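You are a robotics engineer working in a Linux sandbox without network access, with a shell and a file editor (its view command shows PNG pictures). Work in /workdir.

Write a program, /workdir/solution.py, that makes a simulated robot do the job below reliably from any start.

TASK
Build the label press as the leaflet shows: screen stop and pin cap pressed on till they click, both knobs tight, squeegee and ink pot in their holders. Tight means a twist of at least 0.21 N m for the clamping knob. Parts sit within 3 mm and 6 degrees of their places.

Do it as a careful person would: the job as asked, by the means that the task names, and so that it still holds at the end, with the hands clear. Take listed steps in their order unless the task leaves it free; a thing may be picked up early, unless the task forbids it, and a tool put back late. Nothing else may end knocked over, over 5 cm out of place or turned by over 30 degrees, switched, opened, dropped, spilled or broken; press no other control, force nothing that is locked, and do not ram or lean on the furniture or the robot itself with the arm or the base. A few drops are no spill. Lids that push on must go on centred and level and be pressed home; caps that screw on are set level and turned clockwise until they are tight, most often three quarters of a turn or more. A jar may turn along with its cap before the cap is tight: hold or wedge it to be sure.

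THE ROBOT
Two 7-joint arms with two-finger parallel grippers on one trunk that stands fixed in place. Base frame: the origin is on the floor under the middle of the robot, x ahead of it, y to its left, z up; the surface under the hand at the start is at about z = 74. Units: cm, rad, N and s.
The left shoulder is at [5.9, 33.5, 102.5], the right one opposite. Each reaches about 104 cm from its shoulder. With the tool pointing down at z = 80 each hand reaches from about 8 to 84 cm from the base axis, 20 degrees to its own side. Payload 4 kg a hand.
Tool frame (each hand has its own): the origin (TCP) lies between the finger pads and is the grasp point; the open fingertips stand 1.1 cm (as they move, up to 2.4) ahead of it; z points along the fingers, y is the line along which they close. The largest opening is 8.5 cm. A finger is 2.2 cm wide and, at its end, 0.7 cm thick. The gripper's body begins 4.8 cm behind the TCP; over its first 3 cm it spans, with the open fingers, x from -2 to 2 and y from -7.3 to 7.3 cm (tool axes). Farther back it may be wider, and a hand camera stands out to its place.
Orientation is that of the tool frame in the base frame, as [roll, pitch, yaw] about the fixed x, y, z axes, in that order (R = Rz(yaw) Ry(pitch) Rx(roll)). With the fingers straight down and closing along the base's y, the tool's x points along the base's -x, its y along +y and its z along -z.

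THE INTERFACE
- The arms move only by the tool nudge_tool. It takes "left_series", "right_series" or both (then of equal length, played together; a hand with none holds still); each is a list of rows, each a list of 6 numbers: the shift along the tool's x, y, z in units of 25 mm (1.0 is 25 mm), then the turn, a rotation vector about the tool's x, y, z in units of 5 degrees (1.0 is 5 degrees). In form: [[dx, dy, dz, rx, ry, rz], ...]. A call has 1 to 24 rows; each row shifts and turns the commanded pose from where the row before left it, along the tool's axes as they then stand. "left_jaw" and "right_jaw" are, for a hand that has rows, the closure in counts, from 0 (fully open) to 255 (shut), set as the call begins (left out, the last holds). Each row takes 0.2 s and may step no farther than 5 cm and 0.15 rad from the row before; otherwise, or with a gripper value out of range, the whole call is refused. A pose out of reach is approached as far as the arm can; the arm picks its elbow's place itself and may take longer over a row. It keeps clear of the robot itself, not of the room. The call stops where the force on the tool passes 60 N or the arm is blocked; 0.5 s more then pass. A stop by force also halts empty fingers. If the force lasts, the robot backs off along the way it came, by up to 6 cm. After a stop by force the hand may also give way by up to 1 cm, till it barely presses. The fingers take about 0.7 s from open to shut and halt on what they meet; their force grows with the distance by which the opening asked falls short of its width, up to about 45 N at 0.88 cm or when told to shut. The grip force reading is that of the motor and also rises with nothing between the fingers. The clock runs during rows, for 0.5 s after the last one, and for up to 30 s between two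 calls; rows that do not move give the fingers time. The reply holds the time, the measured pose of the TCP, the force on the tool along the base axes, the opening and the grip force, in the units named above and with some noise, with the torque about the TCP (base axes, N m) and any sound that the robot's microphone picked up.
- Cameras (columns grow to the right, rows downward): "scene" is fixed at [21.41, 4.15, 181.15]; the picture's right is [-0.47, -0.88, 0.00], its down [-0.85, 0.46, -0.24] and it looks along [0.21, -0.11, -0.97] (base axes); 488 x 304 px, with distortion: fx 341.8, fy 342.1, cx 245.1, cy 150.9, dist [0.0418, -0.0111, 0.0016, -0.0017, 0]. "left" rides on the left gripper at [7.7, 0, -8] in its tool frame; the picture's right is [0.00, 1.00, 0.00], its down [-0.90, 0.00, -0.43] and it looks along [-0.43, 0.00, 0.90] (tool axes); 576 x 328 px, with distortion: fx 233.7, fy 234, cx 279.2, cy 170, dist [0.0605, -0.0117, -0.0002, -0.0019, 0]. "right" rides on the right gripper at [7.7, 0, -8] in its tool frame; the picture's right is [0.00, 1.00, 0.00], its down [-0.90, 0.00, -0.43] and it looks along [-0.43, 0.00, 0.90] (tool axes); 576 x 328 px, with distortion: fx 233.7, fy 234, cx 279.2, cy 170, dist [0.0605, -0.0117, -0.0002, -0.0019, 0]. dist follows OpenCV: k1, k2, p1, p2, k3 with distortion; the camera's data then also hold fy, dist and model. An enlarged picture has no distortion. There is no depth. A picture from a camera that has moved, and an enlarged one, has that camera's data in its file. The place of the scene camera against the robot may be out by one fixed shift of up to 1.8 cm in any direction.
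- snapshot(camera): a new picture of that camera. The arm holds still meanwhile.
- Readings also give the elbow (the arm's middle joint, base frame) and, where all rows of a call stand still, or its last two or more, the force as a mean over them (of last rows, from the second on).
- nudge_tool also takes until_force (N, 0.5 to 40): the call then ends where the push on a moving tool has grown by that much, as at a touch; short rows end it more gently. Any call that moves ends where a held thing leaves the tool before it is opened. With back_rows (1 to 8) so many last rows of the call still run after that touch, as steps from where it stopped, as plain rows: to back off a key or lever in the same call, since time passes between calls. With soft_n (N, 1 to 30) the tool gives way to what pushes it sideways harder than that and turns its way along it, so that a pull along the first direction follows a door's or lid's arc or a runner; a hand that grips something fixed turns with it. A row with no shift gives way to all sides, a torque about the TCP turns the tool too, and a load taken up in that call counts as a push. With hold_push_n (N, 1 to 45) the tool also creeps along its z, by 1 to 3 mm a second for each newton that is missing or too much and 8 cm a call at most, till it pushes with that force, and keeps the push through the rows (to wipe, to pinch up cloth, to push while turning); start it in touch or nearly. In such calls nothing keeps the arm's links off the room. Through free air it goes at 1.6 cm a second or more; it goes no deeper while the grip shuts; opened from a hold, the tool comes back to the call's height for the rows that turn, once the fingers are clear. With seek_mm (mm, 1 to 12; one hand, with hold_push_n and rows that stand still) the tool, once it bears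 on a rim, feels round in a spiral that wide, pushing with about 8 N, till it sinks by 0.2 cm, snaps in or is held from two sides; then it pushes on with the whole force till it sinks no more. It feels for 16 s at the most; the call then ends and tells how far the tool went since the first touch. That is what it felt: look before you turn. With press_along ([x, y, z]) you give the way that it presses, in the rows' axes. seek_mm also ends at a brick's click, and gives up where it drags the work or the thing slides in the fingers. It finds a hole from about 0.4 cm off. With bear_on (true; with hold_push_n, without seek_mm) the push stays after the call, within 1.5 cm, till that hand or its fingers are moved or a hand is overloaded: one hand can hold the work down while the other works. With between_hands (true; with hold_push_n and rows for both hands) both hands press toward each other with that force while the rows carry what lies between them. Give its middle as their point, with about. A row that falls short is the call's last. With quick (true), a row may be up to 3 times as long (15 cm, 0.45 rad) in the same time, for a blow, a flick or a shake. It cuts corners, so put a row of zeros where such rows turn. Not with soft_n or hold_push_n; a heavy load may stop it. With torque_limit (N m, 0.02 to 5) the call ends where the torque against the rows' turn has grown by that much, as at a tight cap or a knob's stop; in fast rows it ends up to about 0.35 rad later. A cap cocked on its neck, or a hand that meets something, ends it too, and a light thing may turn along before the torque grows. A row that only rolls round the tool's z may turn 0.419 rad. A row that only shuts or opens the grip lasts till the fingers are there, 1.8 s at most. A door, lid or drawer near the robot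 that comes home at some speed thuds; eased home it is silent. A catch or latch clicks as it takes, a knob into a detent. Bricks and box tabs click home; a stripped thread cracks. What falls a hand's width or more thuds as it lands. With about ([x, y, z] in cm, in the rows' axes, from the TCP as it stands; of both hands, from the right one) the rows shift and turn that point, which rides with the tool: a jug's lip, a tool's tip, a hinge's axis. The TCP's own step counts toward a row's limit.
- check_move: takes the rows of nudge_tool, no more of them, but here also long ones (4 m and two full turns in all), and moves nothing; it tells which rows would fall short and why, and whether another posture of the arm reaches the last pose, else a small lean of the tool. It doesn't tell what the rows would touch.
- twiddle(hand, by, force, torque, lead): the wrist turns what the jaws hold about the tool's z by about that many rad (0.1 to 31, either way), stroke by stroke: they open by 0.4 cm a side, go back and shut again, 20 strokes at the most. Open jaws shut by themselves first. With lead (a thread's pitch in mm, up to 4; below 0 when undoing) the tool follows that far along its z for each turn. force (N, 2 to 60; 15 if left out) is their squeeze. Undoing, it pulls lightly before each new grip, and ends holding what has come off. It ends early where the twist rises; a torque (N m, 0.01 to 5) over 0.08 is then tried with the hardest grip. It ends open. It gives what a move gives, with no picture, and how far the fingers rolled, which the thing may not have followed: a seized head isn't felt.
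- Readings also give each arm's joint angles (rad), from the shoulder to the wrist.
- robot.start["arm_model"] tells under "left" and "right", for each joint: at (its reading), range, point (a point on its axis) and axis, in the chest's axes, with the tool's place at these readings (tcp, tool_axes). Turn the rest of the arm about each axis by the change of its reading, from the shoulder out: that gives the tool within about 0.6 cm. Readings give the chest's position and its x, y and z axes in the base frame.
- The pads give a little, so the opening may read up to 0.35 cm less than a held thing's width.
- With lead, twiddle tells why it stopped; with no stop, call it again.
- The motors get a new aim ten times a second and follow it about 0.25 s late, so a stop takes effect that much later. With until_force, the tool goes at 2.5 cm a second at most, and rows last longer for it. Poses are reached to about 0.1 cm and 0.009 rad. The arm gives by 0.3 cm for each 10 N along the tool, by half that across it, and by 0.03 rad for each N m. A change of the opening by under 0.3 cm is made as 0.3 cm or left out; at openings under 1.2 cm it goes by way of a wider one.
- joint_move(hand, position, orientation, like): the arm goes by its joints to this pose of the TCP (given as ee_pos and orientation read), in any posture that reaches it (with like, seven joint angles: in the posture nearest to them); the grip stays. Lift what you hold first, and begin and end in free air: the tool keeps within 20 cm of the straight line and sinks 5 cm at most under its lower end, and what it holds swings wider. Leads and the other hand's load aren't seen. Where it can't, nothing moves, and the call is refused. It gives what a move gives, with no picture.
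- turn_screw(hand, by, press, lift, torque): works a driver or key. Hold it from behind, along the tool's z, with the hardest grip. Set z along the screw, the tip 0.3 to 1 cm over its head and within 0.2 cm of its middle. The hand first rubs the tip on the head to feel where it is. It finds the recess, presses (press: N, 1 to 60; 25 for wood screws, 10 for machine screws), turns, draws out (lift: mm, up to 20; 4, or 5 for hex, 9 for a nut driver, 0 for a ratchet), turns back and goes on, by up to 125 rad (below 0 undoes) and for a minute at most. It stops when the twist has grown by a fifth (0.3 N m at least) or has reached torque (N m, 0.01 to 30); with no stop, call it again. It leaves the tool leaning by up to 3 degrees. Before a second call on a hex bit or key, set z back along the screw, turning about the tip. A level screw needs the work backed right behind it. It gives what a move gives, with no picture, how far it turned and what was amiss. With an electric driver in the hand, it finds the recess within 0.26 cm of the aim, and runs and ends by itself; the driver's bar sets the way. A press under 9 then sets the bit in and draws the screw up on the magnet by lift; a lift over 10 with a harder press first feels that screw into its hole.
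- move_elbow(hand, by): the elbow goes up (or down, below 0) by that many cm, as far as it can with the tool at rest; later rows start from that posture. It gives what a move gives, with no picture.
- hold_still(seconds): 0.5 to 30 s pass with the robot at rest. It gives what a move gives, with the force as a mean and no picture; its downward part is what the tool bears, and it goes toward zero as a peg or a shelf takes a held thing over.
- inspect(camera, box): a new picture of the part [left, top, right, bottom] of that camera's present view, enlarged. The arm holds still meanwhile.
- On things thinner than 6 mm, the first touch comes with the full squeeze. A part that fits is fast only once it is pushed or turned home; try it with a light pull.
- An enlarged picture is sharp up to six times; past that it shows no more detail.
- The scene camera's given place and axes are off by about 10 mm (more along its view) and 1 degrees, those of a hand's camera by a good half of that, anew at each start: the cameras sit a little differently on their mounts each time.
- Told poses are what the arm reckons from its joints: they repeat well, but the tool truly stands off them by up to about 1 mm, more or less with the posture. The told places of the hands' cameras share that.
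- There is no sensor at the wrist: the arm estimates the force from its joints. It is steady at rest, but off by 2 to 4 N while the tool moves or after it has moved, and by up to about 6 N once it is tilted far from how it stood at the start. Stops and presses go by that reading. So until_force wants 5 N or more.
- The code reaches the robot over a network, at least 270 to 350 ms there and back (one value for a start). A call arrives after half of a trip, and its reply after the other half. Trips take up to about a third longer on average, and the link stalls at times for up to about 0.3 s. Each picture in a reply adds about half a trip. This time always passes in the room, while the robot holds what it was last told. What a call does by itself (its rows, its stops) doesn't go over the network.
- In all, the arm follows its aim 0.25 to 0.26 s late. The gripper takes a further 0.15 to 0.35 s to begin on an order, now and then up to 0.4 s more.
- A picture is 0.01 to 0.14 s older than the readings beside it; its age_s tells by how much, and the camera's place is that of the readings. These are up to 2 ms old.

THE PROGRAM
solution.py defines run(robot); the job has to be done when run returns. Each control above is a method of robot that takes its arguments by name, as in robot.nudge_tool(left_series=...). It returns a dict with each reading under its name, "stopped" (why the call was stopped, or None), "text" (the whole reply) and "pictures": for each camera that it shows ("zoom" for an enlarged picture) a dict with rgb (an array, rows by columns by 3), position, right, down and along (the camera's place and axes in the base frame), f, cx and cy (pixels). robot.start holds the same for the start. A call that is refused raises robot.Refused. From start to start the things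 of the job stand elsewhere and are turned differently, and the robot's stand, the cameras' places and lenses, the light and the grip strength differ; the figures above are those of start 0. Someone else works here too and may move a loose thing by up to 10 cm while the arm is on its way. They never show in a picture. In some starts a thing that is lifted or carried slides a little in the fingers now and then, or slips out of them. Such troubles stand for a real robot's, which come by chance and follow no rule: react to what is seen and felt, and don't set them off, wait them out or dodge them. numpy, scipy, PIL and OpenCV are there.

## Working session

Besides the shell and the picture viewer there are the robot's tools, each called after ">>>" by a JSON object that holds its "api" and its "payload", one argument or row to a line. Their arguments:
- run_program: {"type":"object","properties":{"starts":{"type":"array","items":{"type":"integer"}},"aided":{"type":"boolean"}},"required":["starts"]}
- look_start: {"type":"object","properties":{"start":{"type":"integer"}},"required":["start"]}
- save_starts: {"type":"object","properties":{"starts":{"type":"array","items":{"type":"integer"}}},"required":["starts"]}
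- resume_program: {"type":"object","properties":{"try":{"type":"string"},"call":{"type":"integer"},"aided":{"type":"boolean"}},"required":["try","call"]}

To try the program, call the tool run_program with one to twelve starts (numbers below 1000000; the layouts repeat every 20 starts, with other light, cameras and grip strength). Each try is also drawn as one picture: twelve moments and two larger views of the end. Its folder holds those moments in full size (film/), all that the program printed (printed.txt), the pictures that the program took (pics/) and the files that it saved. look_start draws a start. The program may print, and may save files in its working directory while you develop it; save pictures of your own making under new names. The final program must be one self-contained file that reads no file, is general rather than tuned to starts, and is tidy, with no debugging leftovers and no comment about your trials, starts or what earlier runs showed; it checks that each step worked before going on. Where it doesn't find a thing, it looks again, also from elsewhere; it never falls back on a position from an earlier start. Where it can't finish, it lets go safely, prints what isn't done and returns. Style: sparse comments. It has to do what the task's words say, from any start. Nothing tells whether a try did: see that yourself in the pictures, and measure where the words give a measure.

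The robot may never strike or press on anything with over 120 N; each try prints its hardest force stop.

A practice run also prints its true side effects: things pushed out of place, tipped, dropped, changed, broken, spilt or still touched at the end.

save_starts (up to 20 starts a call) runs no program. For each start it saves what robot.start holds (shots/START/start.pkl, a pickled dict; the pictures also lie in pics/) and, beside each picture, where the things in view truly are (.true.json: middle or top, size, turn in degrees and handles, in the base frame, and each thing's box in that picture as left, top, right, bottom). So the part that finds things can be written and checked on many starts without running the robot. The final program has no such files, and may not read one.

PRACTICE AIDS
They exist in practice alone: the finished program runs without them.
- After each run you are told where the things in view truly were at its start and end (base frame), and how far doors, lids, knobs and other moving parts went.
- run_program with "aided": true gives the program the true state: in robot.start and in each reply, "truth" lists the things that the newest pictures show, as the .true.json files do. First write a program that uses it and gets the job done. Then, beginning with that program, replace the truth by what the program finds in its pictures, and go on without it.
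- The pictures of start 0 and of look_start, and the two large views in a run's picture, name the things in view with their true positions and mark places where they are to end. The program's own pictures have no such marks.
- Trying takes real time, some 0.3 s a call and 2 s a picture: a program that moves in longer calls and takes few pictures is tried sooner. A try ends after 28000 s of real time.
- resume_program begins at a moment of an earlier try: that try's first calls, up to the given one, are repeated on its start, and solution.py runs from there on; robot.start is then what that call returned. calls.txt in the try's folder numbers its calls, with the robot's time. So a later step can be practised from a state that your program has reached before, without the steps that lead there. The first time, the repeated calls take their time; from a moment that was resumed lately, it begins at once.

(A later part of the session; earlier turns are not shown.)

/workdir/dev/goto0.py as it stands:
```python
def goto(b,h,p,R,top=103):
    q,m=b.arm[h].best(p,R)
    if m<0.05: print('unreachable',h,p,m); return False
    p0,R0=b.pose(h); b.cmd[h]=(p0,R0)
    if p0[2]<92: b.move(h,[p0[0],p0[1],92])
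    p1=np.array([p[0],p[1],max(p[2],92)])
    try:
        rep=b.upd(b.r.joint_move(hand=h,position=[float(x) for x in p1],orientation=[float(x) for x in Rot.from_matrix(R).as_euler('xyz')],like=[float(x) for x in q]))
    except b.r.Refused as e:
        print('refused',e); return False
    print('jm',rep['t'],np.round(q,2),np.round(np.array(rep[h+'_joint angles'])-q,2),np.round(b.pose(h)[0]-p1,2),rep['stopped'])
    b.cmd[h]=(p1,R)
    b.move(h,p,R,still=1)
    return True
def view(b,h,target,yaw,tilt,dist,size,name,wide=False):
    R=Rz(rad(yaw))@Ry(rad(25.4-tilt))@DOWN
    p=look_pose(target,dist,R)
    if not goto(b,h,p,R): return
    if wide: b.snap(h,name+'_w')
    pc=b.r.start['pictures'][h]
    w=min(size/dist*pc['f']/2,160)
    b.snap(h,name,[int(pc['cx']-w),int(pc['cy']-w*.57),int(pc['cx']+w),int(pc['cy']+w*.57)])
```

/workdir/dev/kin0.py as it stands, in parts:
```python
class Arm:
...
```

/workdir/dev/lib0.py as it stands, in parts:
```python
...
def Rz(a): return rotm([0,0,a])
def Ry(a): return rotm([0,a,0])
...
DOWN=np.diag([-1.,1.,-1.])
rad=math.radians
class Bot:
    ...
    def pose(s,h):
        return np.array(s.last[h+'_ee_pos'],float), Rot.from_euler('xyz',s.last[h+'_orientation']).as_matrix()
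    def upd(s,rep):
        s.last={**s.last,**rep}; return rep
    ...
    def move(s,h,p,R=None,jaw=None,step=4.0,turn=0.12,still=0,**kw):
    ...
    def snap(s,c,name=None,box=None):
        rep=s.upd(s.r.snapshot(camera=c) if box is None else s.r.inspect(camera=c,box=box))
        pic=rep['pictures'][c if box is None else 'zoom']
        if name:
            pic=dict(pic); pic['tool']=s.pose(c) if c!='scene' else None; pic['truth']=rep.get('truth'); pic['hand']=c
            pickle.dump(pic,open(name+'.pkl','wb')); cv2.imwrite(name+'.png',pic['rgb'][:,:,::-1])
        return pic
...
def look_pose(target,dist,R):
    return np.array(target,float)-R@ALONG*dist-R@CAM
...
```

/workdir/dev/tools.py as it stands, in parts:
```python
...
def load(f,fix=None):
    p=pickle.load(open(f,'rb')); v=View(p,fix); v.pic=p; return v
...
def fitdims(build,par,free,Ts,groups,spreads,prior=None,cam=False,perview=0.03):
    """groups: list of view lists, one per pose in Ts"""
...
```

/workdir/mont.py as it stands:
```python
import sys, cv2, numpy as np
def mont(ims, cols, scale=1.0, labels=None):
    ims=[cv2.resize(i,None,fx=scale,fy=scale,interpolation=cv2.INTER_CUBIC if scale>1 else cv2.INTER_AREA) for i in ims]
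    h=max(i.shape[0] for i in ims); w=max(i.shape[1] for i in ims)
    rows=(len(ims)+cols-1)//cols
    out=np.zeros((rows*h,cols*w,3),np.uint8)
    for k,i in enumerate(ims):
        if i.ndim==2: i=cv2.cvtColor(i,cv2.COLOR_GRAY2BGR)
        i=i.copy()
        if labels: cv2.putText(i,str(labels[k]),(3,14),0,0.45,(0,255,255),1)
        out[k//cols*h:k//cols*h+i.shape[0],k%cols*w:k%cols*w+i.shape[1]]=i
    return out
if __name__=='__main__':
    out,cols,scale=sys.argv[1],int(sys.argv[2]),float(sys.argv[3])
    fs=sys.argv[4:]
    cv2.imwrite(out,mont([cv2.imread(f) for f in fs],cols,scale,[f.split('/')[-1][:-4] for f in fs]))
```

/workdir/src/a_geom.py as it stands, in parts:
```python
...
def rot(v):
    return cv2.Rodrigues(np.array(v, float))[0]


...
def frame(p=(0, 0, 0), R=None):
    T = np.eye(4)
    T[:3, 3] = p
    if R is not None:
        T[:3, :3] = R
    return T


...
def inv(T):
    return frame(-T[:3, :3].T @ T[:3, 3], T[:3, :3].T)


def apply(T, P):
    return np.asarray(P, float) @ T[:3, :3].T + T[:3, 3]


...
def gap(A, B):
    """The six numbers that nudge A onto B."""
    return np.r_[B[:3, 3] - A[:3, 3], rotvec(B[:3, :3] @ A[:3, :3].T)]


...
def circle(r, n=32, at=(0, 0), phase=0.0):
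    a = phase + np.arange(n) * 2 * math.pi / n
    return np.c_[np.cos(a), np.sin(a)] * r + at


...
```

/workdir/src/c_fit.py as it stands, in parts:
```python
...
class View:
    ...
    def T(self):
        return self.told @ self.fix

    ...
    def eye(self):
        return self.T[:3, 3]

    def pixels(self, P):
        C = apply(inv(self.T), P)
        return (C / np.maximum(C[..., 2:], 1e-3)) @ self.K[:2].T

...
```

View /workdir/view/a.png

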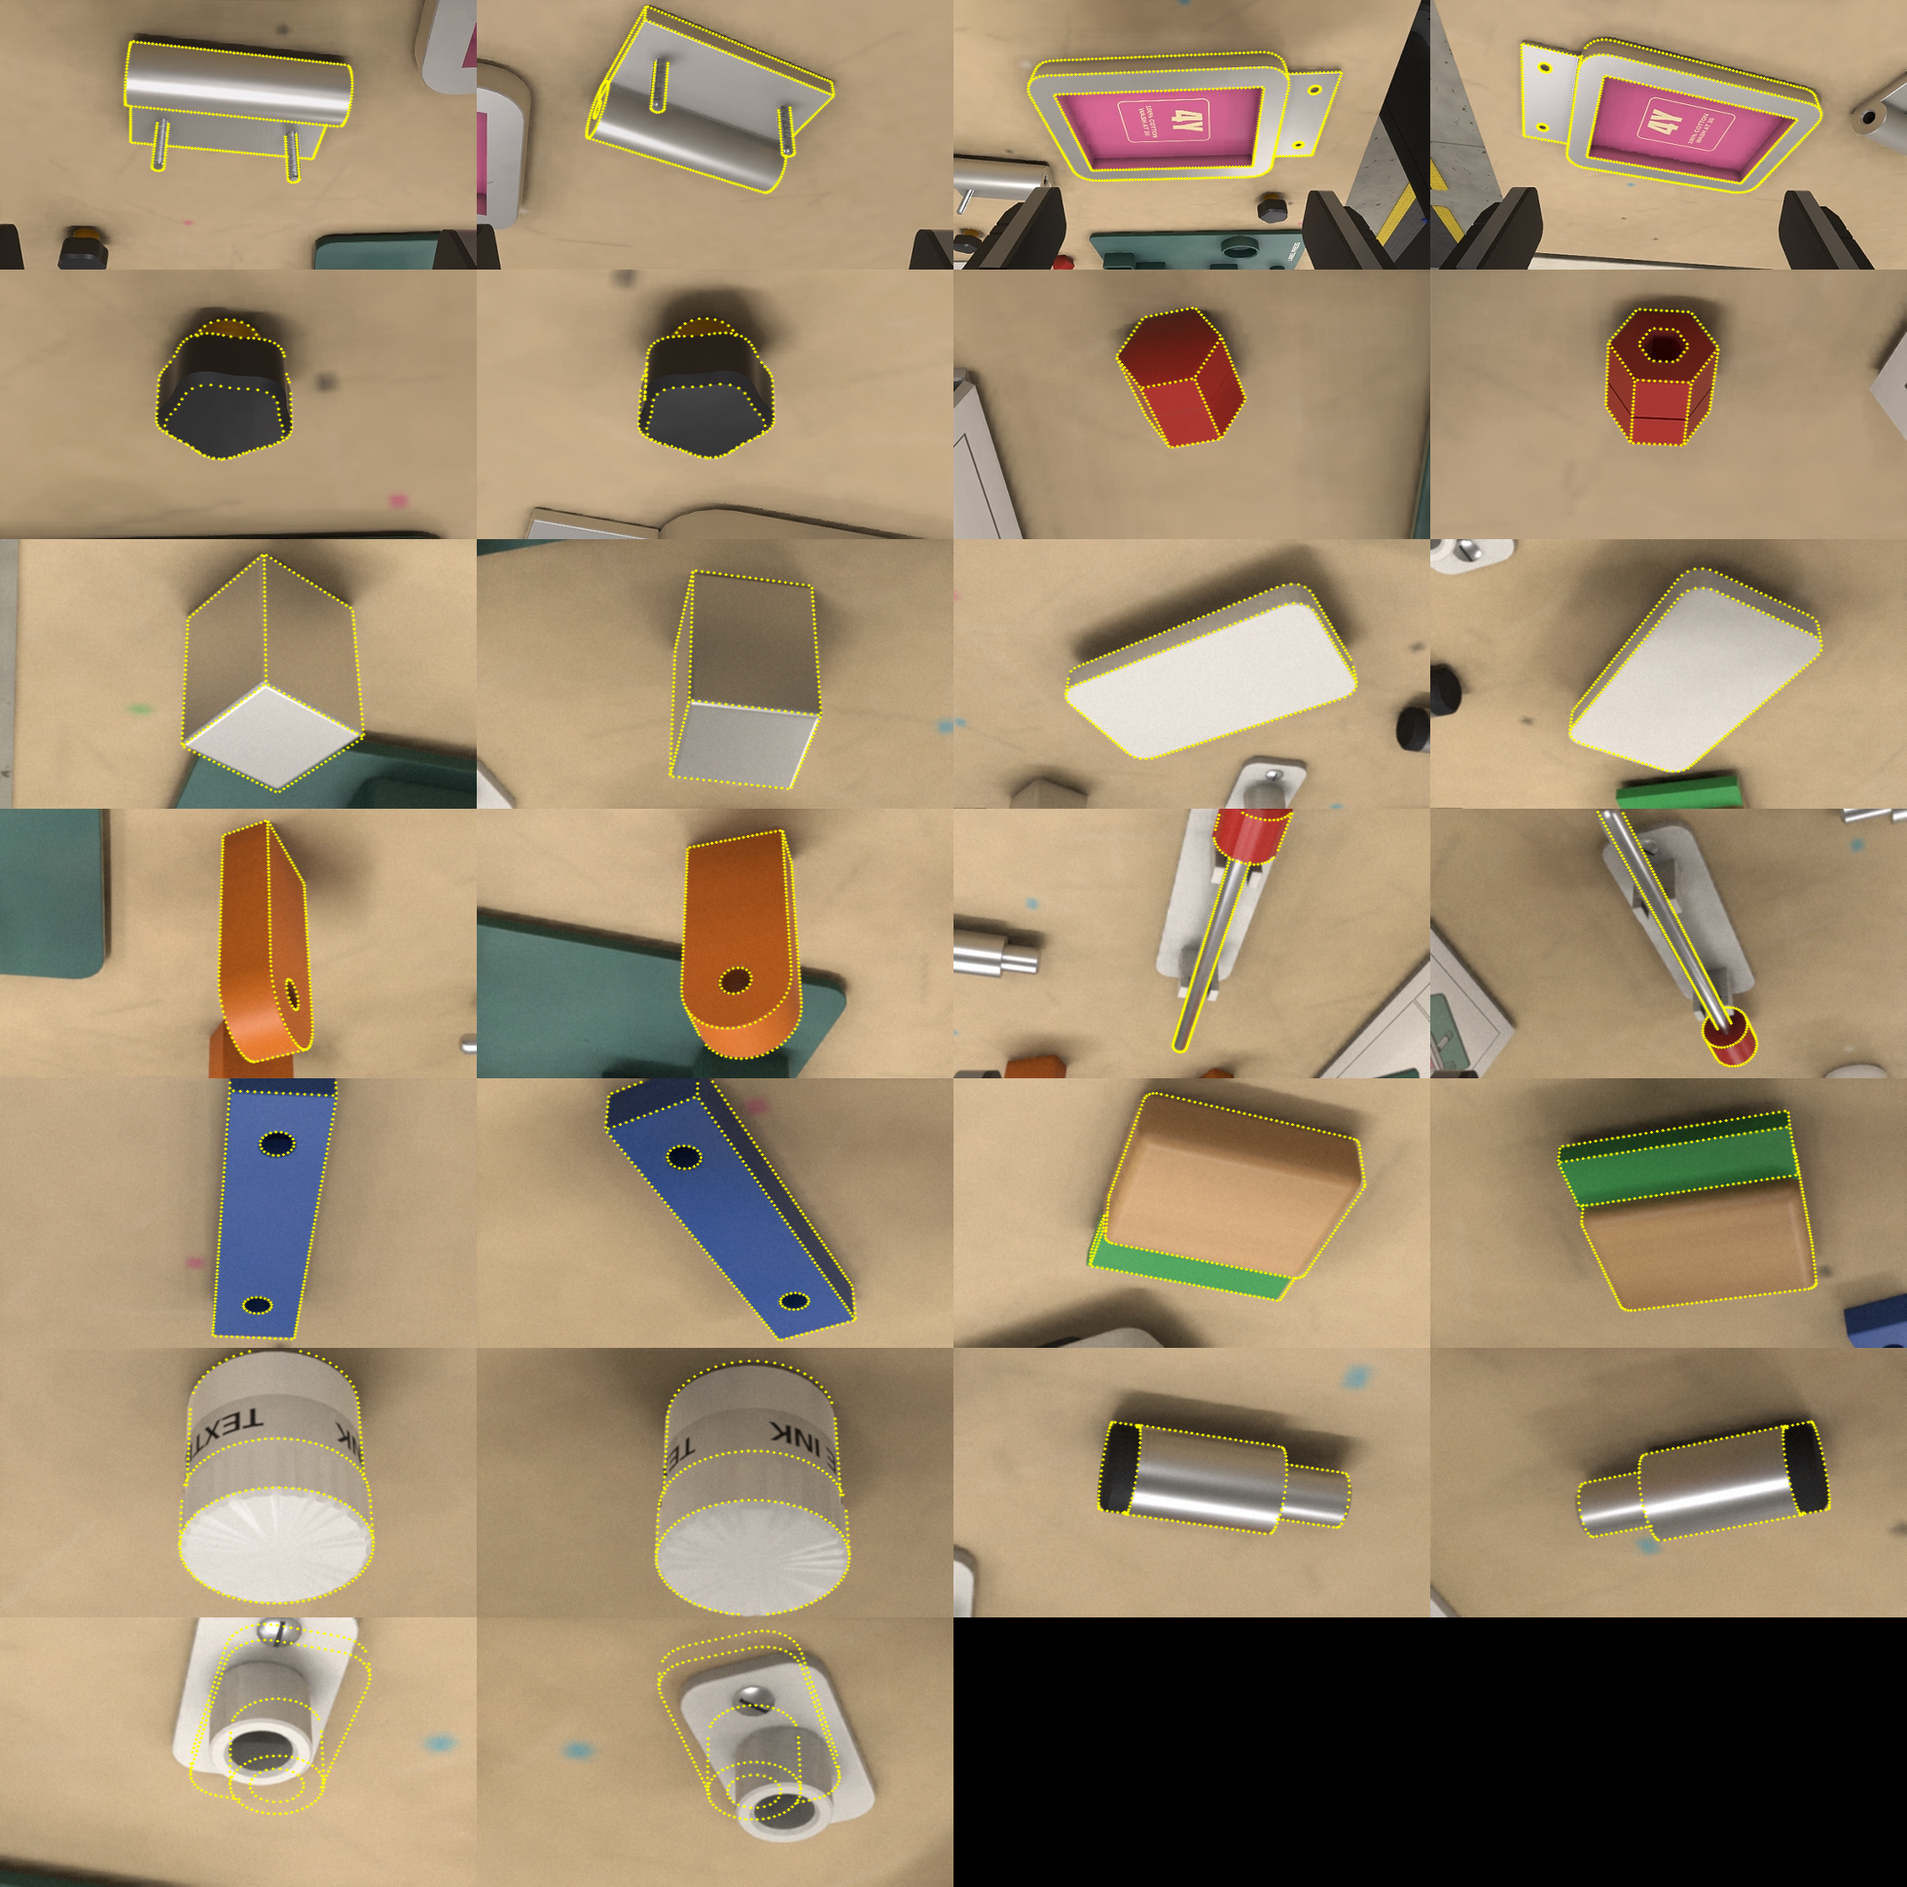

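```bash
cd /workdir; python3 - <<'E'
import pickle,numpy as np
from scipy.spatial.transform import Rotation as R
for s in range(0,20,2):
    d=pickle.load(open(f'shots/{s}/start.pkl','rb')); o=[]
    for h in('left','right'):
        Q=R.from_euler('xyz',d[h+'_orientation']).as_matrix(); p=d['pictures'][h]
        o.append((Q.T@(p['position']-d[h+'_ee_pos'])).round(2).tolist()+(Q.T@p['along']).round(3).tolist()+[p['f'],p['cx'],p['cy'],p['rgb'].shape[:2]])
    print(s,*o)
E
cat dev/lib0.py dev/kin0.py dev/goto0.py > solution.py; cat >> solution.py <<'E'
def run(robot):
    b=Bot(robot); b.arm={h:Arm(robot.start['arm_model'][h],np.array(robot.start['chest position'])) for h in ('left','right')}
    b.move('right',[50,-14,100],DOWN)
    R=Rz(rad(-90))@Ry(rad(25.4-75))@DOWN
    p=look_pose([49,-14,106],33,R)
    b.move('left',p,R)
    pc=robot.start['pictures']['left']
    def shot(n): b.snap('left',n,[int(pc['cx']-160),int(pc['cy']-100),int(pc['cx']+160),int(pc['cy']+82)])
    shot('g0')
    b.move('right',[50,-14,100],Rz(rad(-90))@DOWN,turn=.4); shot('g1')
    for j in (40,80,120,160,190,220,240,255,190,120):
        rep=b.upd(robot.nudge_tool(right_series=[[0]*6],right_jaw=j)); print(j,rep['t'],rep['right_opening'],rep['right_grasp_force'])
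        if j in (190,255): shot(f'g{j}'); b.snap('right',f'own{j}')
    b.move('left',[40,45,110],DOWN)
    R=Rz(rad(-96))@DOWN
    tgt=np.array([47.2,-17.76,85.])
    b.move('right',tgt,R,jaw=100)
    for k in range(4):
        b.cmd['right']=b.pose('right'); b.move('right',tgt,R)
    for d in (0.02,0.05,0.1,-0.02,-0.05):
        b.cmd['right']=b.pose('right'); b.move('right',b.pose('right')[0]+[d,0,0],R)
    b.move('right',[47.2,-17.76,77.5],R)
    rep=b.upd(robot.nudge_tool(right_series=[[0]*6],right_jaw=255)); print(rep['text'])
    b.move('right',[47.2,-17.76,79.5],R,step=.5,still=3); print(b.last['text'])
    b.move('right',[47.2,-17.76,79.5],Rz(rad(-90))@DOWN,step=.5,still=3)
    b.snap('scene','sc')
    rep=b.move('right',[47.2,-17.76,76.5],None,step=.5,until_force=10); print(rep['text'])
    rep=b.upd(robot.nudge_tool(right_series=[[0]*6],right_jaw=100))
    b.move('right',[47.2,-17.76,90],None)
E
```

```text
0 [7.65, 0.05, -8.01, -0.429, 0.0, 0.903, 233.7, 279.2, 170.0, (328, 576)] [7.66, -0.04, -8.08, -0.429, -0.0, 0.903, 233.7, 279.2, 170.0, (328, 576)]
2 [7.69, 0.06, -8.01, -0.43, 0.001, 0.903, 233.7, 279.2, 170.0, (328, 576)] [7.59, -0.03, -8.07, -0.43, -0.0, 0.903, 233.7, 279.2, 170.0, (328, 576)]
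4 [7.7, 0.06, -8.02, -0.431, -0.001, 0.903, 233.7, 279.2, 170.0, (328, 576)] [7.61, -0.0, -8.1, -0.43, -0.002, 0.903, 233.7, 279.2, 170.0, (328, 576)]
6 [7.72, 0.02, -8.01, -0.431, -0.001, 0.902, 233.7, 279.2, 170.0, (328, 576)] [7.65, 0.01, -8.05, -0.432, -0.0, 0.902, 233.7, 279.2, 170.0, (328, 576)]
8 [7.67, -0.02, -8.01, -0.431, 0.0, 0.902, 233.7, 279.2, 170.0, (328, 576)] [7.74, -0.04, -8.04, -0.431, 0.0, 0.902, 233.7, 279.2, 170.0, (328, 576)]
10 [7.74, -0.09, -8.04, -0.43, 0.001, 0.903, 233.7, 279.2, 170.0, (328, 576)] [7.8, 0.06, -8.09, -0.43, 0.001, 0.903, 233.7, 279.2, 170.0, (328, 576)]
12 [7.65, 0.0, -8.03, -0.432, 0.001, 0.902, 233.7, 279.2, 170.0, (328, 576)] [7.66, -0.1, -8.07, -0.432, 0.0, 0.902, 233.7, 279.2, 170.0, (328, 576)]
14 [7.66, -0.01, -8.05, -0.431, -0.001, 0.902, 233.7, 279.2, 170.0, (328, 576)] [7.71, -0.06, -8.06, -0.43, 0.001, 0.903, 233.7, 279.2, 170.0, (328, 576)]
16 [7.72, 0.04, -8.05, -0.429, 0.001, 0.903, 233.7, 279.2, 170.0, (328, 576)] [7.61, 0.06, -8.1, -0.43, -0.001, 0.903, 233.7, 279.2, 170.0, (328, 576)]
18 [7.67, 0.05, -8.02, -0.43, 0.0, 0.903, 233.7, 279.2, 170.0, (328, 576)] [7.62, -0.07, -8.03, -0.43, 0.0, 0.903, 233.7, 279.2, 170.0, (328, 576)]
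```

>>> {"api": "run_program", "payload": {
  "starts": [0]
}}

```text
start 0: the program ran to its end; ended at 53 s after 40 calls; force stops 0; side effects: none; picture: runs/005_start0/film.png
truly, at the start (base frame, cm): press base middle [50.4, -18.0, 77.3], turned -96.0 degrees; platen post middle [39.2, -1.1, 76.0], turned -30.0 degrees; label platen middle [45.2, 11.7, 75.0], turned -50.0 degrees; hinge block middle [69.6, -2.4, 77.7], turned 156.0 degrees; hinge block middle [59.1, -2.1, 77.7], turned 116.0 degrees; press head middle [65.3, -43.9, 75.7], turned 162.0 degrees; hinge pin middle [66.4, 13.3, 76.4], turned 0.0 degrees; printing screen middle [47.0, -48.9, 74.7], turned 84.0 degrees; clamp bar middle [44.3, 34.5, 74.5], turned 97.0 degrees; squeegee middle [48.7, 22.8, 74.9], turned -97.0 degrees; white ink pot middle [61.5, 31.0, 76.0], turned -6.0 degrees; pin cap middle [68.9, -23.2, 75.0], turned 97.0 degrees; screen stop middle [56.8, 9.4, 74.9], turned -2.0 degrees; clamping knob middle [40.8, -36.2, 75.1], turned -54.0 degrees; clamping knob middle [76.4, -33.0, 75.1], turned 169.0 degrees; leaflet middle [85.3, -3.2, 87.3], turned -96.0 degrees
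truly, at the end (base frame, cm): press base middle [50.3, -18.3, 77.3], turned -93.0 degrees; platen post middle [39.2, -1.1, 76.0], turned -30.0 degrees; label platen middle [45.2, 11.7, 75.0], turned -50.0 degrees; hinge block middle [69.6, -2.4, 77.7], turned 156.0 degrees; hinge block middle [59.1, -2.1, 77.7], turned 116.0 degrees; press head middle [65.3, -43.9, 75.7], turned 162.0 degrees; hinge pin middle [66.4, 13.3, 76.4], turned 0.0 degrees; printing screen middle [47.0, -48.9, 74.7], turned 84.0 degrees; clamp bar middle [44.3, 34.5, 74.5], turned 97.0 degrees; squeegee middle [48.7, 22.8, 74.9], turned -97.0 degrees; white ink pot middle [61.5, 31.0, 76.0], turned -6.0 degrees; pin cap middle [68.9, -23.2, 75.0], turned 97.0 degrees; screen stop middle [56.8, 9.4, 74.9], turned -2.0 degrees; clamping knob middle [40.8, -36.2, 75.1], turned -54.0 degrees; clamping knob middle [76.4, -33.0, 75.1], turned 169.0 degrees; leaflet middle [85.3, -3.2, 87.3], turned -96.0 degrees
67]
chest position: [-0.02, 0.01, 102.48]
chest axes: [[1.0, 0.0, 0.0], [0.0, 1.0, 0.0], [0.0, 0.0, 1.0]]
move right [ 47.2  -17.76  79.5 ] err [-0.25 -0.11 -1.  ] [-0.05  1.71  0.11] F [-1.3, -2.6, -21.7] op 3.87 None []
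t: 45.2
left_ee_pos: [35.87, 45.3, 111.67]
left_orientation: [3.093, -0.042, -3.04]
left_force: [-0.3, 1.6, -1.8]
left_mean force: [-0.23, 1.65, -1.75]
left_torque: [-0.14, -0.15, 0.14]
left_opening: 8.51
left_grasp_force: 0.0
left_joint angles: [-1.314, 0.733, -1.957, 1.567, 0.71, 1.89, 2.499]
left_elbow: [11.69, 60.2, 134.19]
right_ee_pos: [46.95, -17.87, 78.5]
right_orientation: [-3.112, 0.004, 1.468]
right_force: [-1.3, -2.6, -21.7]
right_mean force: [1.09, -1.41, -21.79]
right_torque: [0.34, 0.7, 0.17]
right_opening: 3.87
right_grasp_force: 44.9
right_joint angles: [0.518, 0.686, 0.258, 1.859, -0.281, 0.661, 1.379]
right_elbow: [29.48, -20.19, 134.9]
right joints allow a turn about the tool's z of: [5.236, -2.967]
chest position: [0.01, -0.01, 102.48]
chest axes: [[1.0, 0.0, -0.0003], [0.0, 1.0, 0.0002], [0.0003, -0.0002, 1.0]]
move right [ 47.2  -17.76  79.5 ] err [ 0.01 -0.42 -0.79] [-0.39  0.9  -2.  ] F [-1.6, -5.0, -18.3] op 3.9 None []
move right [ 47.2  -17.76  76.5 ] err [-0.15 -0.41  1.23] [-0.29 -0.02 -2.39] F [-5.0, -0.5, -3.1] op 3.87 stopped in row 5 (right hand): the force on the tool changed by as much as was asked; the commanded pose now lies on the row's line, as far along as the tool got []
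t: 49.0
left_ee_pos: [35.83, 45.32, 111.67]
left_orientation: [3.093, -0.042, -3.04]
left_force: [-0.2, 1.7, -1.9]
left_torque: [-0.16, -0.15, 0.19]
left_opening: 8.51
left_grasp_force: 0.1
left_joint angles: [-1.314, 0.733, -1.957, 1.567, 0.71, 1.89, 2.499]
left_elbow: [11.69, 60.2, 134.19]
right_ee_pos: [47.05, -18.17, 77.73]
right_orientation: [-3.142, 0.005, 1.529]
right_force: [-5.0, -0.5, -3.1]
right_torque: [-0.04, -0.4, 0.03]
right_opening: 3.87
right_grasp_force: 44.8
right_joint angles: [0.508, 0.689, 0.236, 1.888, -0.258, 0.595, 1.419]
right_elbow: [29.82, -20.41, 134.78]
right joints allow a turn about the tool's z of: [5.236, -2.967]
chest position: [-0.02, 0.0, 102.48]
chest axes: [[1.0, 0.0, 0.0001], [0.0, 1.0, 0.0001], [-0.0001, -0.0001, 1.0]]
stopped in row 5 (right hand): the force on the tool changed by as much as was asked; the commanded pose now lies on the row's line, as far along as the tool got
move right [ 47.2  -17.76  90.  ] err [-0.07 -0.01  0.07] [-0.   -0.01  0.29] F [-0.5, -0.9, 1.1] op 5.15 None []
```

```bash
cd /workdir; d=runs/005_start0; grep -v -E "^(left_|chest|right_(joint|elbow|ori))" $d/printed.txt | cut -c1-200; python3 mont.py view/a.png 3 1.1 $d/g0.png $d/g1.png $d/g190.png $d/g255.png $d/own190.png $d/own255.png
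```

```text
move right [ 50 -14 100] err [ 0.01  0.01 -0.05] [-0.09  0.   -0.03] F [-0.8, -1.8, 2.6] op 8.51 None []
move left [ 49.     6.8  115.21] err [-0.12  1.24 -0.54] [2.39 2.45 5.54] F [1.9, -0.3, -2.4] op 8.51 None []
move right [ 50 -14 100] err [0.   0.08 0.06] [ 0.06  0.03 -0.1 ] F [-1.0, -1.0, 2.4] op 8.51 None []
40 10.2 7.23 0.0
80 11.6 5.82 0.1
120 12.9 4.51 0.0
160 14.3 3.23 0.1
190 15.6 2.11 0.1
220 17.7 1.12 0.0
240 19.1 0.45 0.0
255 20.5 0.0 36.3
190 22.9 2.21 0.1
120 25.3 4.48 0.0
move left [ 40  45 110] err [-4.18  0.33  1.69] [2.54 2.54 5.82] F [0.1, 1.4, -2.4] op 8.51 None []
move right [ 47.2  -17.76  85.  ] err [-0.07  0.02 -0.06] [-0.14  0.34 -0.  ] F [-0.6, 0.3, 3.0] op 5.18 None []
move right [ 47.2  -17.76  85.  ] err [0.06 0.03 0.12] [ 0.11 -0.56  0.11] F [0.2, -1.7, 2.8] op 5.18 None []
move right [ 47.2  -17.76  85.  ] err [-0.03 -0.07 -0.07] [-0.09  0.22  0.05] F [-0.5, -0.8, 3.4] op 5.18 None []
move right [ 47.2  -17.76  85.  ] err [0.04 0.06 0.05] [-0.09  0.22  0.05] F [-0.6, -0.3, 2.6] op 5.18 None []
move right [ 47.2  -17.76  85.  ] err [ 0.01 -0.06 -0.04] [ 0.4  -0.08  0.11] F [0.3, 1.6, 1.1] op 5.18 None []
move right [ 47.23 -17.82  84.96] err [-0.03  0.04  0.01] [-0.32 -0.29 -0.52] F [-0.1, -0.6, 2.0] op 5.18 None []
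move right [ 47.25 -17.78  84.97] err [ 0.    0.   -0.01] [-0.09  0.22  0.11] F [-0.4, 0.1, 1.6] op 5.18 None []
move right [ 47.35 -17.78  84.96] err [ 0.01 -0.01 -0.02] [0.29 0.   0.11] F [0.2, 1.4, 0.8] op 5.18 None []
move right [ 47.34 -17.79  84.94] err [-0.01  0.    0.01] [-0.09  0.22  0.11] F [-1.3, 0.2, 1.4] op 5.18 None []
move right [ 47.28 -17.79  84.95] err [-0.02  0.05  0.01] [ 0.08 -0.33 -0.  ] F [0.7, -0.5, 1.7] op 5.18 None []
move right [ 47.2  -17.76  77.5 ] err [0.03 0.06 0.02] [-0.02 -0.2  -0.  ] F [-0.8, -0.6, -0.2] op 5.18 None []
t: 43.0
right_ee_pos: [47.2, -17.78, 77.48]
right_force: [1.2, -0.1, 2.2]
right_mean force: [0.51, -0.3, 1.61]
right_torque: [0.2, 0.35, 0.06]
right_opening: 3.87
right_grasp_force: 44.8
right joints allow a turn about the tool's z of: [5.236, -2.967]
move right [ 47.2  -17.76  79.5 ] err [-0.25 -0.11 -1.  ] [-0.05  1.71  0.11] F [-1.3, -2.6, -21.7] op 3.87 None []
t: 45.2
right_ee_pos: [46.95, -17.87, 78.5]
right_force: [-1.3, -2.6, -21.7]
right_mean force: [1.09, -1.41, -21.79]
right_torque: [0.34, 0.7, 0.17]
right_opening: 3.87
right_grasp_force: 44.9
right joints allow a turn about the tool's z of: [5.236, -2.967]
move right [ 47.2  -17.76  79.5 ] err [ 0.01 -0.42 -0.79] [-0.39  0.9  -2.  ] F [-1.6, -5.0, -18.3] op 3.9 None []
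move right [ 47.2  -17.76  76.5 ] err [-0.15 -0.41  1.23] [-0.29 -0.02 -2.39] F [-5.0, -0.5, -3.1] op 3.87 stopped in row 5 (right hand): the force on the tool changed by as much as was asked; the com
t: 49.0
right_ee_pos: [47.05, -18.17, 77.73]
right_force: [-5.0, -0.5, -3.1]
right_torque: [-0.04, -0.4, 0.03]
right_opening: 3.87
right_grasp_force: 44.8
right joints allow a turn about the tool's z of: [5.236, -2.967]
stopped in row 5 (right hand): the force on the tool changed by as much as was asked; the commanded pose now lies on the row's line, as far along as the tool got
move right [ 47.2  -17.76  90.  ] err [-0.07 -0.01  0.07] [-0.   -0.01  0.29] F [-0.5, -0.9, 1.1] op 5.15 None []
```

View /workdir/view/a.png

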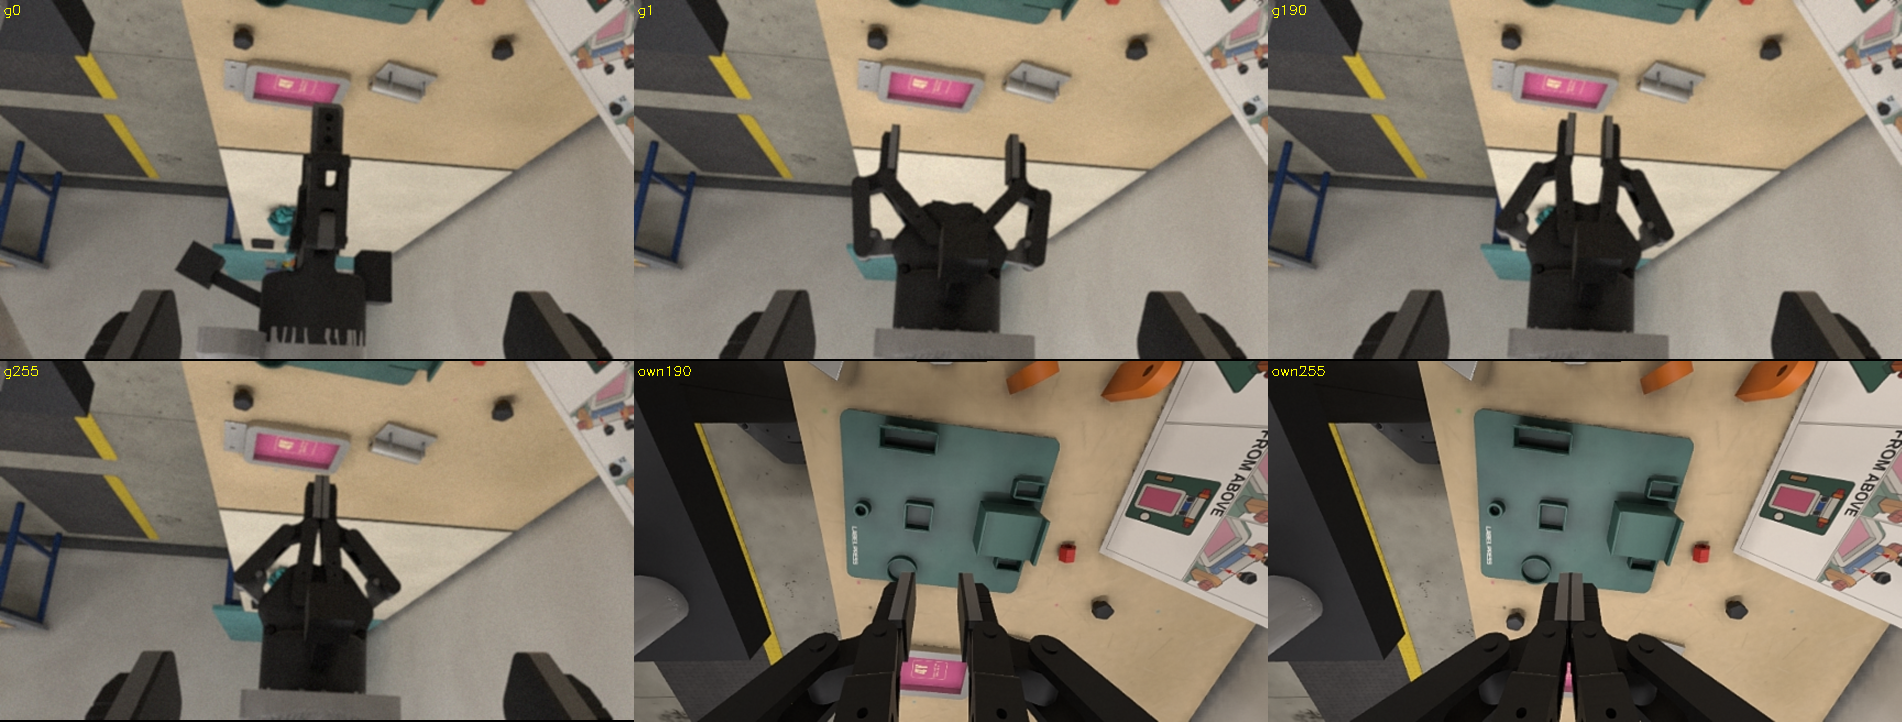

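```bash
cd /workdir; df -h . | tail -1; cat > /tmp/g.py <<'E'
for f in ['src/a_geom.py','src/c_fit.py','dev/tools.py']: exec(open('/workdir/'+f).read())
fixL,fixR=pickle.load(open('/workdir/dev/fix0.pkl','rb'))
d='/workdir/runs/005_start0/'
ims=[]
for n,yaw,ax in (('g0',0,0),('g1',-90,1),('g190',-90,1)):
    v=load(d+n+'.pkl',fixL); T=frame([50,-13.95,100],rot(Z*rad(yaw))@DOWN)
    px=22; u,w=np.meshgrid(np.arange(-12*px,12*px)/px,np.arange(-19*px,4*px)/px)
    P=np.zeros(u.shape+(3,)); P[...,ax]=u; P[...,2]=w
    uv=v.pixels(apply(T,P)).astype('f4'); im=cv2.remap(v.rgb,uv,None,cv2.INTER_CUBIC)[:,:,::-1]; im=(255*(im/255.)**.55).astype(np.uint8)
    for i in range(-12,13):
        for j in range(-19,5): cv2.circle(im,((i+12)*px,(j+19)*px),1 if i%5 or j%5 else 3,(0,255,255) if i or j else (0,0,255),-1)
    ims.append(im)
    p=v.pic; print(apply(inv(frame(*p['tool'])),p['position']),p['tool'][1].T@p['along'])
cv2.imwrite('/workdir/view/a.png',mont(ims,3))
for f in glob.glob('/workdir/runs/004_start0/base?.pkl'):
    p=pickle.load(open(f,'rb')); print(apply(inv(frame(*p['tool'])),p['position']).round(3),(p['tool'][1].T@p['along']).round(4))
E
python3 /tmp/g.py
```

```text
/dev/vda        252G  1.6G   80G   2% /
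[ 7.68275143e+00  2.11407928e-04 -8.05912095e+00] [-0.42876999  0.00127534  0.90335448]
[ 7.70598491  0.03635356 -8.00690795] [-4.31492778e-01 -4.06781866e-04  9.02076109e-01]
[ 7.68267497  0.03507466 -8.0290893 ] [-4.29681201e-01 -4.56644285e-04  9.02931291e-01]
[ 7.642 -0.019 -8.038] [-0.4293 -0.0011  0.9032]
[ 7.758  0.045 -8.041] [-4.304e-01  9.000e-04  9.026e-01]
[ 7.644 -0.069 -8.038] [-4.295e-01  3.000e-04  9.031e-01]
[ 7.723 -0.026 -8.099] [-4.294e-01  9.000e-04  9.032e-01]
[ 7.765 -0.06  -8.015] [-0.4296  0.0019  0.903 ]
[ 7.725 -0.066 -8.073] [-0.4308 -0.      0.9025]
[ 7.616  0.046 -8.013] [-0.4307 -0.0016  0.9025]
[ 7.644  0.038 -8.065] [-4.304e-01 -1.000e-04  9.027e-01]
[ 7.684 -0.078 -8.079] [-4.291e-01  3.000e-04  9.033e-01]
```

View /workdir/view/a.png

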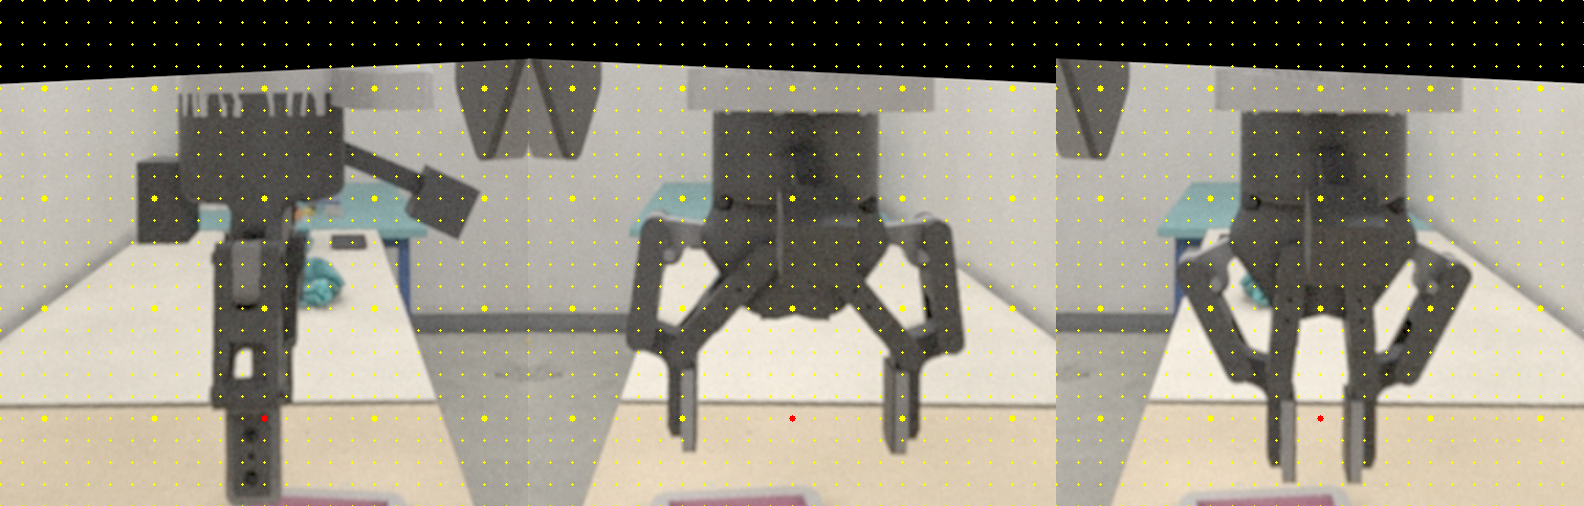

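```bash
cd /workdir; cat > /tmp/g.py <<'E'
for f in ['src/a_geom.py','src/c_fit.py','dev/tools.py']: exec(open('/workdir/'+f).read())
sys.path.insert(0,'/workdir/dev'); import lib0
d='/workdir/runs/004_start0/'
A=[];B=[];C=[]
def add(n,t,yaw,tilt,dist):
    try: v=load(d+n+'.pkl')
    except FileNotFoundError: return
    R=lib0.Rz(rad(yaw))@lib0.Ry(rad(25.4-tilt))@DOWN; cmd=frame(lib0.look_pose(t,dist,R),R); ee=frame(*v.pic['tool'])
    A.append(gap(np.eye(4),inv(cmd)@ee)); B.append(inv(cmd)@v.told); C.append(inv(ee)@v.told)
for k,(yaw,tilt) in enumerate([(0,0),(0,35),(60,30),(100,40),(-80,30),(-90,0),(170,0),(180,-30),(-40,45),(90,0)]): add(f'base{k}',[50.4,-18,75],yaw,tilt,33)
for nm,t,sz in [('head',[65.3,-43.9,75.7],20),('screen',[47,-48.9,74.7],36),('knob',[40.8,-36.2,75.1],10),('cap',[68.9,-23.2,75],10),('rest',[59.5,-19,78],24),('sock',[47.5,-17.7,75],10),('boss',[40,-17,75],10),('ring',[45,-26,75],10),('sqh',[46,-8.5,76],14)]:
    for k,(yaw,tilt) in enumerate([(0,0),(0,50),(80,50),(-80,50)]): add(f'{nm}{k}',t,yaw,tilt,25)
np.set_printoptions(suppress=True,precision=4)
print('ee-cmd',np.mean(A,0),np.std(A,0))
for n,L in (('cam-cmd',B),('cam-ee',C)):
    g=np.array([gap(L[0],x) for x in L]); print(n,np.mean([x[:3,3] for x in L],0),np.mean([x[:3,2] for x in L],0),g.std(0))
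    M=frame(np.mean([x[:3,3] for x in L],0),Rotation.from_matrix([x[:3,:3] for x in L]).mean().as_matrix())
    print('  as tool',np.std([gap(np.eye(4),x@inv(M)) for x in L],0))
E
python3 /tmp/g.py
```

```text
ee-cmd [ 0.008   0.0009  0.0088  0.0004 -0.0005 -0.0002] [0.0292 0.0286 0.0275 0.0021 0.0021 0.0027]
cam-cmd [ 7.6707 -0.0217 -8.0479] [-0.4303 -0.0004  0.9027] [0.0657 0.0533 0.0345 0.002  0.002  0.0025]
  as tool [0.0606 0.0437 0.0323 0.002  0.002  0.0025]
cam-ee [ 7.6586 -0.0243 -8.0608] [-0.4299 -0.0001  0.9029] [0.0511 0.0407 0.0255 0.0008 0.0007 0.0006]
  as tool [0.051  0.0396 0.025  0.0008 0.0007 0.0006]
```

```bash
cd /workdir; cat > /tmp/g.py <<'E'
exec(open('/workdir/dev/m_base.py').read().split("if __name__")[0])
np.set_printoptions(suppress=True,precision=3,linewidth=200)
d='/workdir/runs/004_start0/'
for mode in ('told','ee'):
    par,T,fix=pickle.load(open('/workdir/dev/base.pkl','rb'))
    vs=[load(f,fix) for f in sorted(glob.glob(d+'base?.pkl'))]
    for n in ('rest','sock','boss','ring','sqh'): vs+=[load(f,fix) for f in sorted(glob.glob(d+n+'?.pkl'))]
    L=[inv(frame(*v.pic['tool']))@v.told for v in vs]
    M=frame(np.mean([x[:3,3] for x in L],0),Rotation.from_matrix([x[:3,:3] for x in L]).mean().as_matrix())
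    if mode=='ee':
        for v in vs: v.told=frame(*v.pic['tool'])@M
    par,(T,)=fitdims(build,par,['t'],[T],[vs],[.1,.07,.05,.04,.03,.03],cam=True,perview=.1)
    print(mode,gap(np.eye(4),fix),np.array([v.off for v in vs]).std(0))
    if mode=='told': print(np.c_[np.array([v.off for v in vs]),[(frame(*v.pic['tool'])@M-v.told)[:3,3] for v in vs],[v.pic['tool'][0] for v in vs]])
E
python3 /tmp/g.py
```

```text
support 0.68 {'t': 0.725}
  pose [ 50.424 -18.099  74.   ] [ -0.1   -0.03 -96.1 ]
told [ 0.091  0.291 -0.777 -0.011  0.008 -0.014] [0.021 0.02  0.02 ]
[[ -0.03   -0.032   0.004   0.009   0.053  -0.027  53.88  -17.98   97.49 ]
 [ -0.029  -0.023  -0.041  -0.024   0.045   0.017  40.4   -18.     95.45 ]
 [ -0.005  -0.055  -0.001  -0.007   0.074  -0.01   46.33  -25.13   96.23 ]
 [  0.017  -0.017  -0.007  -0.013   0.065  -0.024  52.46  -29.57   94.51 ]
 [ -0.011   0.007  -0.009  -0.078   0.039   0.042  49.01   -9.92   96.25 ]
 [ -0.021   0.027  -0.027  -0.062   0.021   0.003  50.4   -21.44   97.5  ]
 [  0.014   0.015  -0.005  -0.079   0.083  -0.024  46.97  -17.39   97.47 ]
 [ -0.046   0.015   0.001  -0.025   0.014   0.012  40.14   -9.36   93.39 ]
 [  0.029  -0.021   0.004  -0.036   0.11   -0.004  50.39  -14.5    97.5  ]
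 [  0.004   0.008  -0.02   -0.04    0.012   0.001  50.67  -19.03   89.97 ]
 [ -0.018  -0.018  -0.006  -0.022   0.045  -0.001  57.92  -27.65   90.01 ]
 [ -0.003   0.009   0.018  -0.066   0.063   0.029  57.96  -10.3    90.01 ]
 [  0.007   0.008  -0.023   0.048   0.014  -0.054  51.01  -17.69   89.46 ]
 [  0.015   0.009  -0.003  -0.042   0.012  -0.01   38.67  -17.72   86.93 ]
 [ -0.005   0.026  -0.      0.      0.043  -0.01   45.95  -26.4    87.02 ]
 [  0.013  -0.006   0.033  -0.043   0.065  -0.011  45.99   -9.08   86.96 ]
 [  0.019   0.003   0.001   0.01    0.044  -0.024  43.49  -17.01   89.44 ]
 [ -0.037   0.002   0.017  -0.037   0.042   0.001  38.41  -25.74   86.99 ]
 [  0.009   0.005   0.039  -0.089   0.076  -0.019  38.41   -8.3    86.96 ]
 [  0.008  -0.006  -0.031   0.009   0.03    0.003  48.48  -26.02   89.49 ]
 [ -0.008   0.031   0.01   -0.017   0.056  -0.019  43.46  -34.67   86.98 ]
 [  0.021  -0.024   0.011  -0.061   0.058  -0.01   43.48  -17.36   86.97 ]
 [  0.021   0.013  -0.009   0.      0.028  -0.037  49.52   -8.51   90.42 ]
 [  0.027  -0.005  -0.     -0.042   0.013  -0.02   37.19   -8.53   87.97 ]
 [ -0.016   0.009   0.034  -0.018   0.025  -0.021  44.44  -17.2    87.97 ]
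 [  0.026   0.019   0.039  -0.053   0.054  -0.041  44.47    0.2    87.98 ]]
support 0.67 {'t': 0.726}
  pose [ 50.404 -18.038  73.999] [ -0.07  -0.   -96.03]
ee [ 0.086  0.274 -0.779 -0.011  0.009 -0.014] [0.033 0.025 0.023]
```

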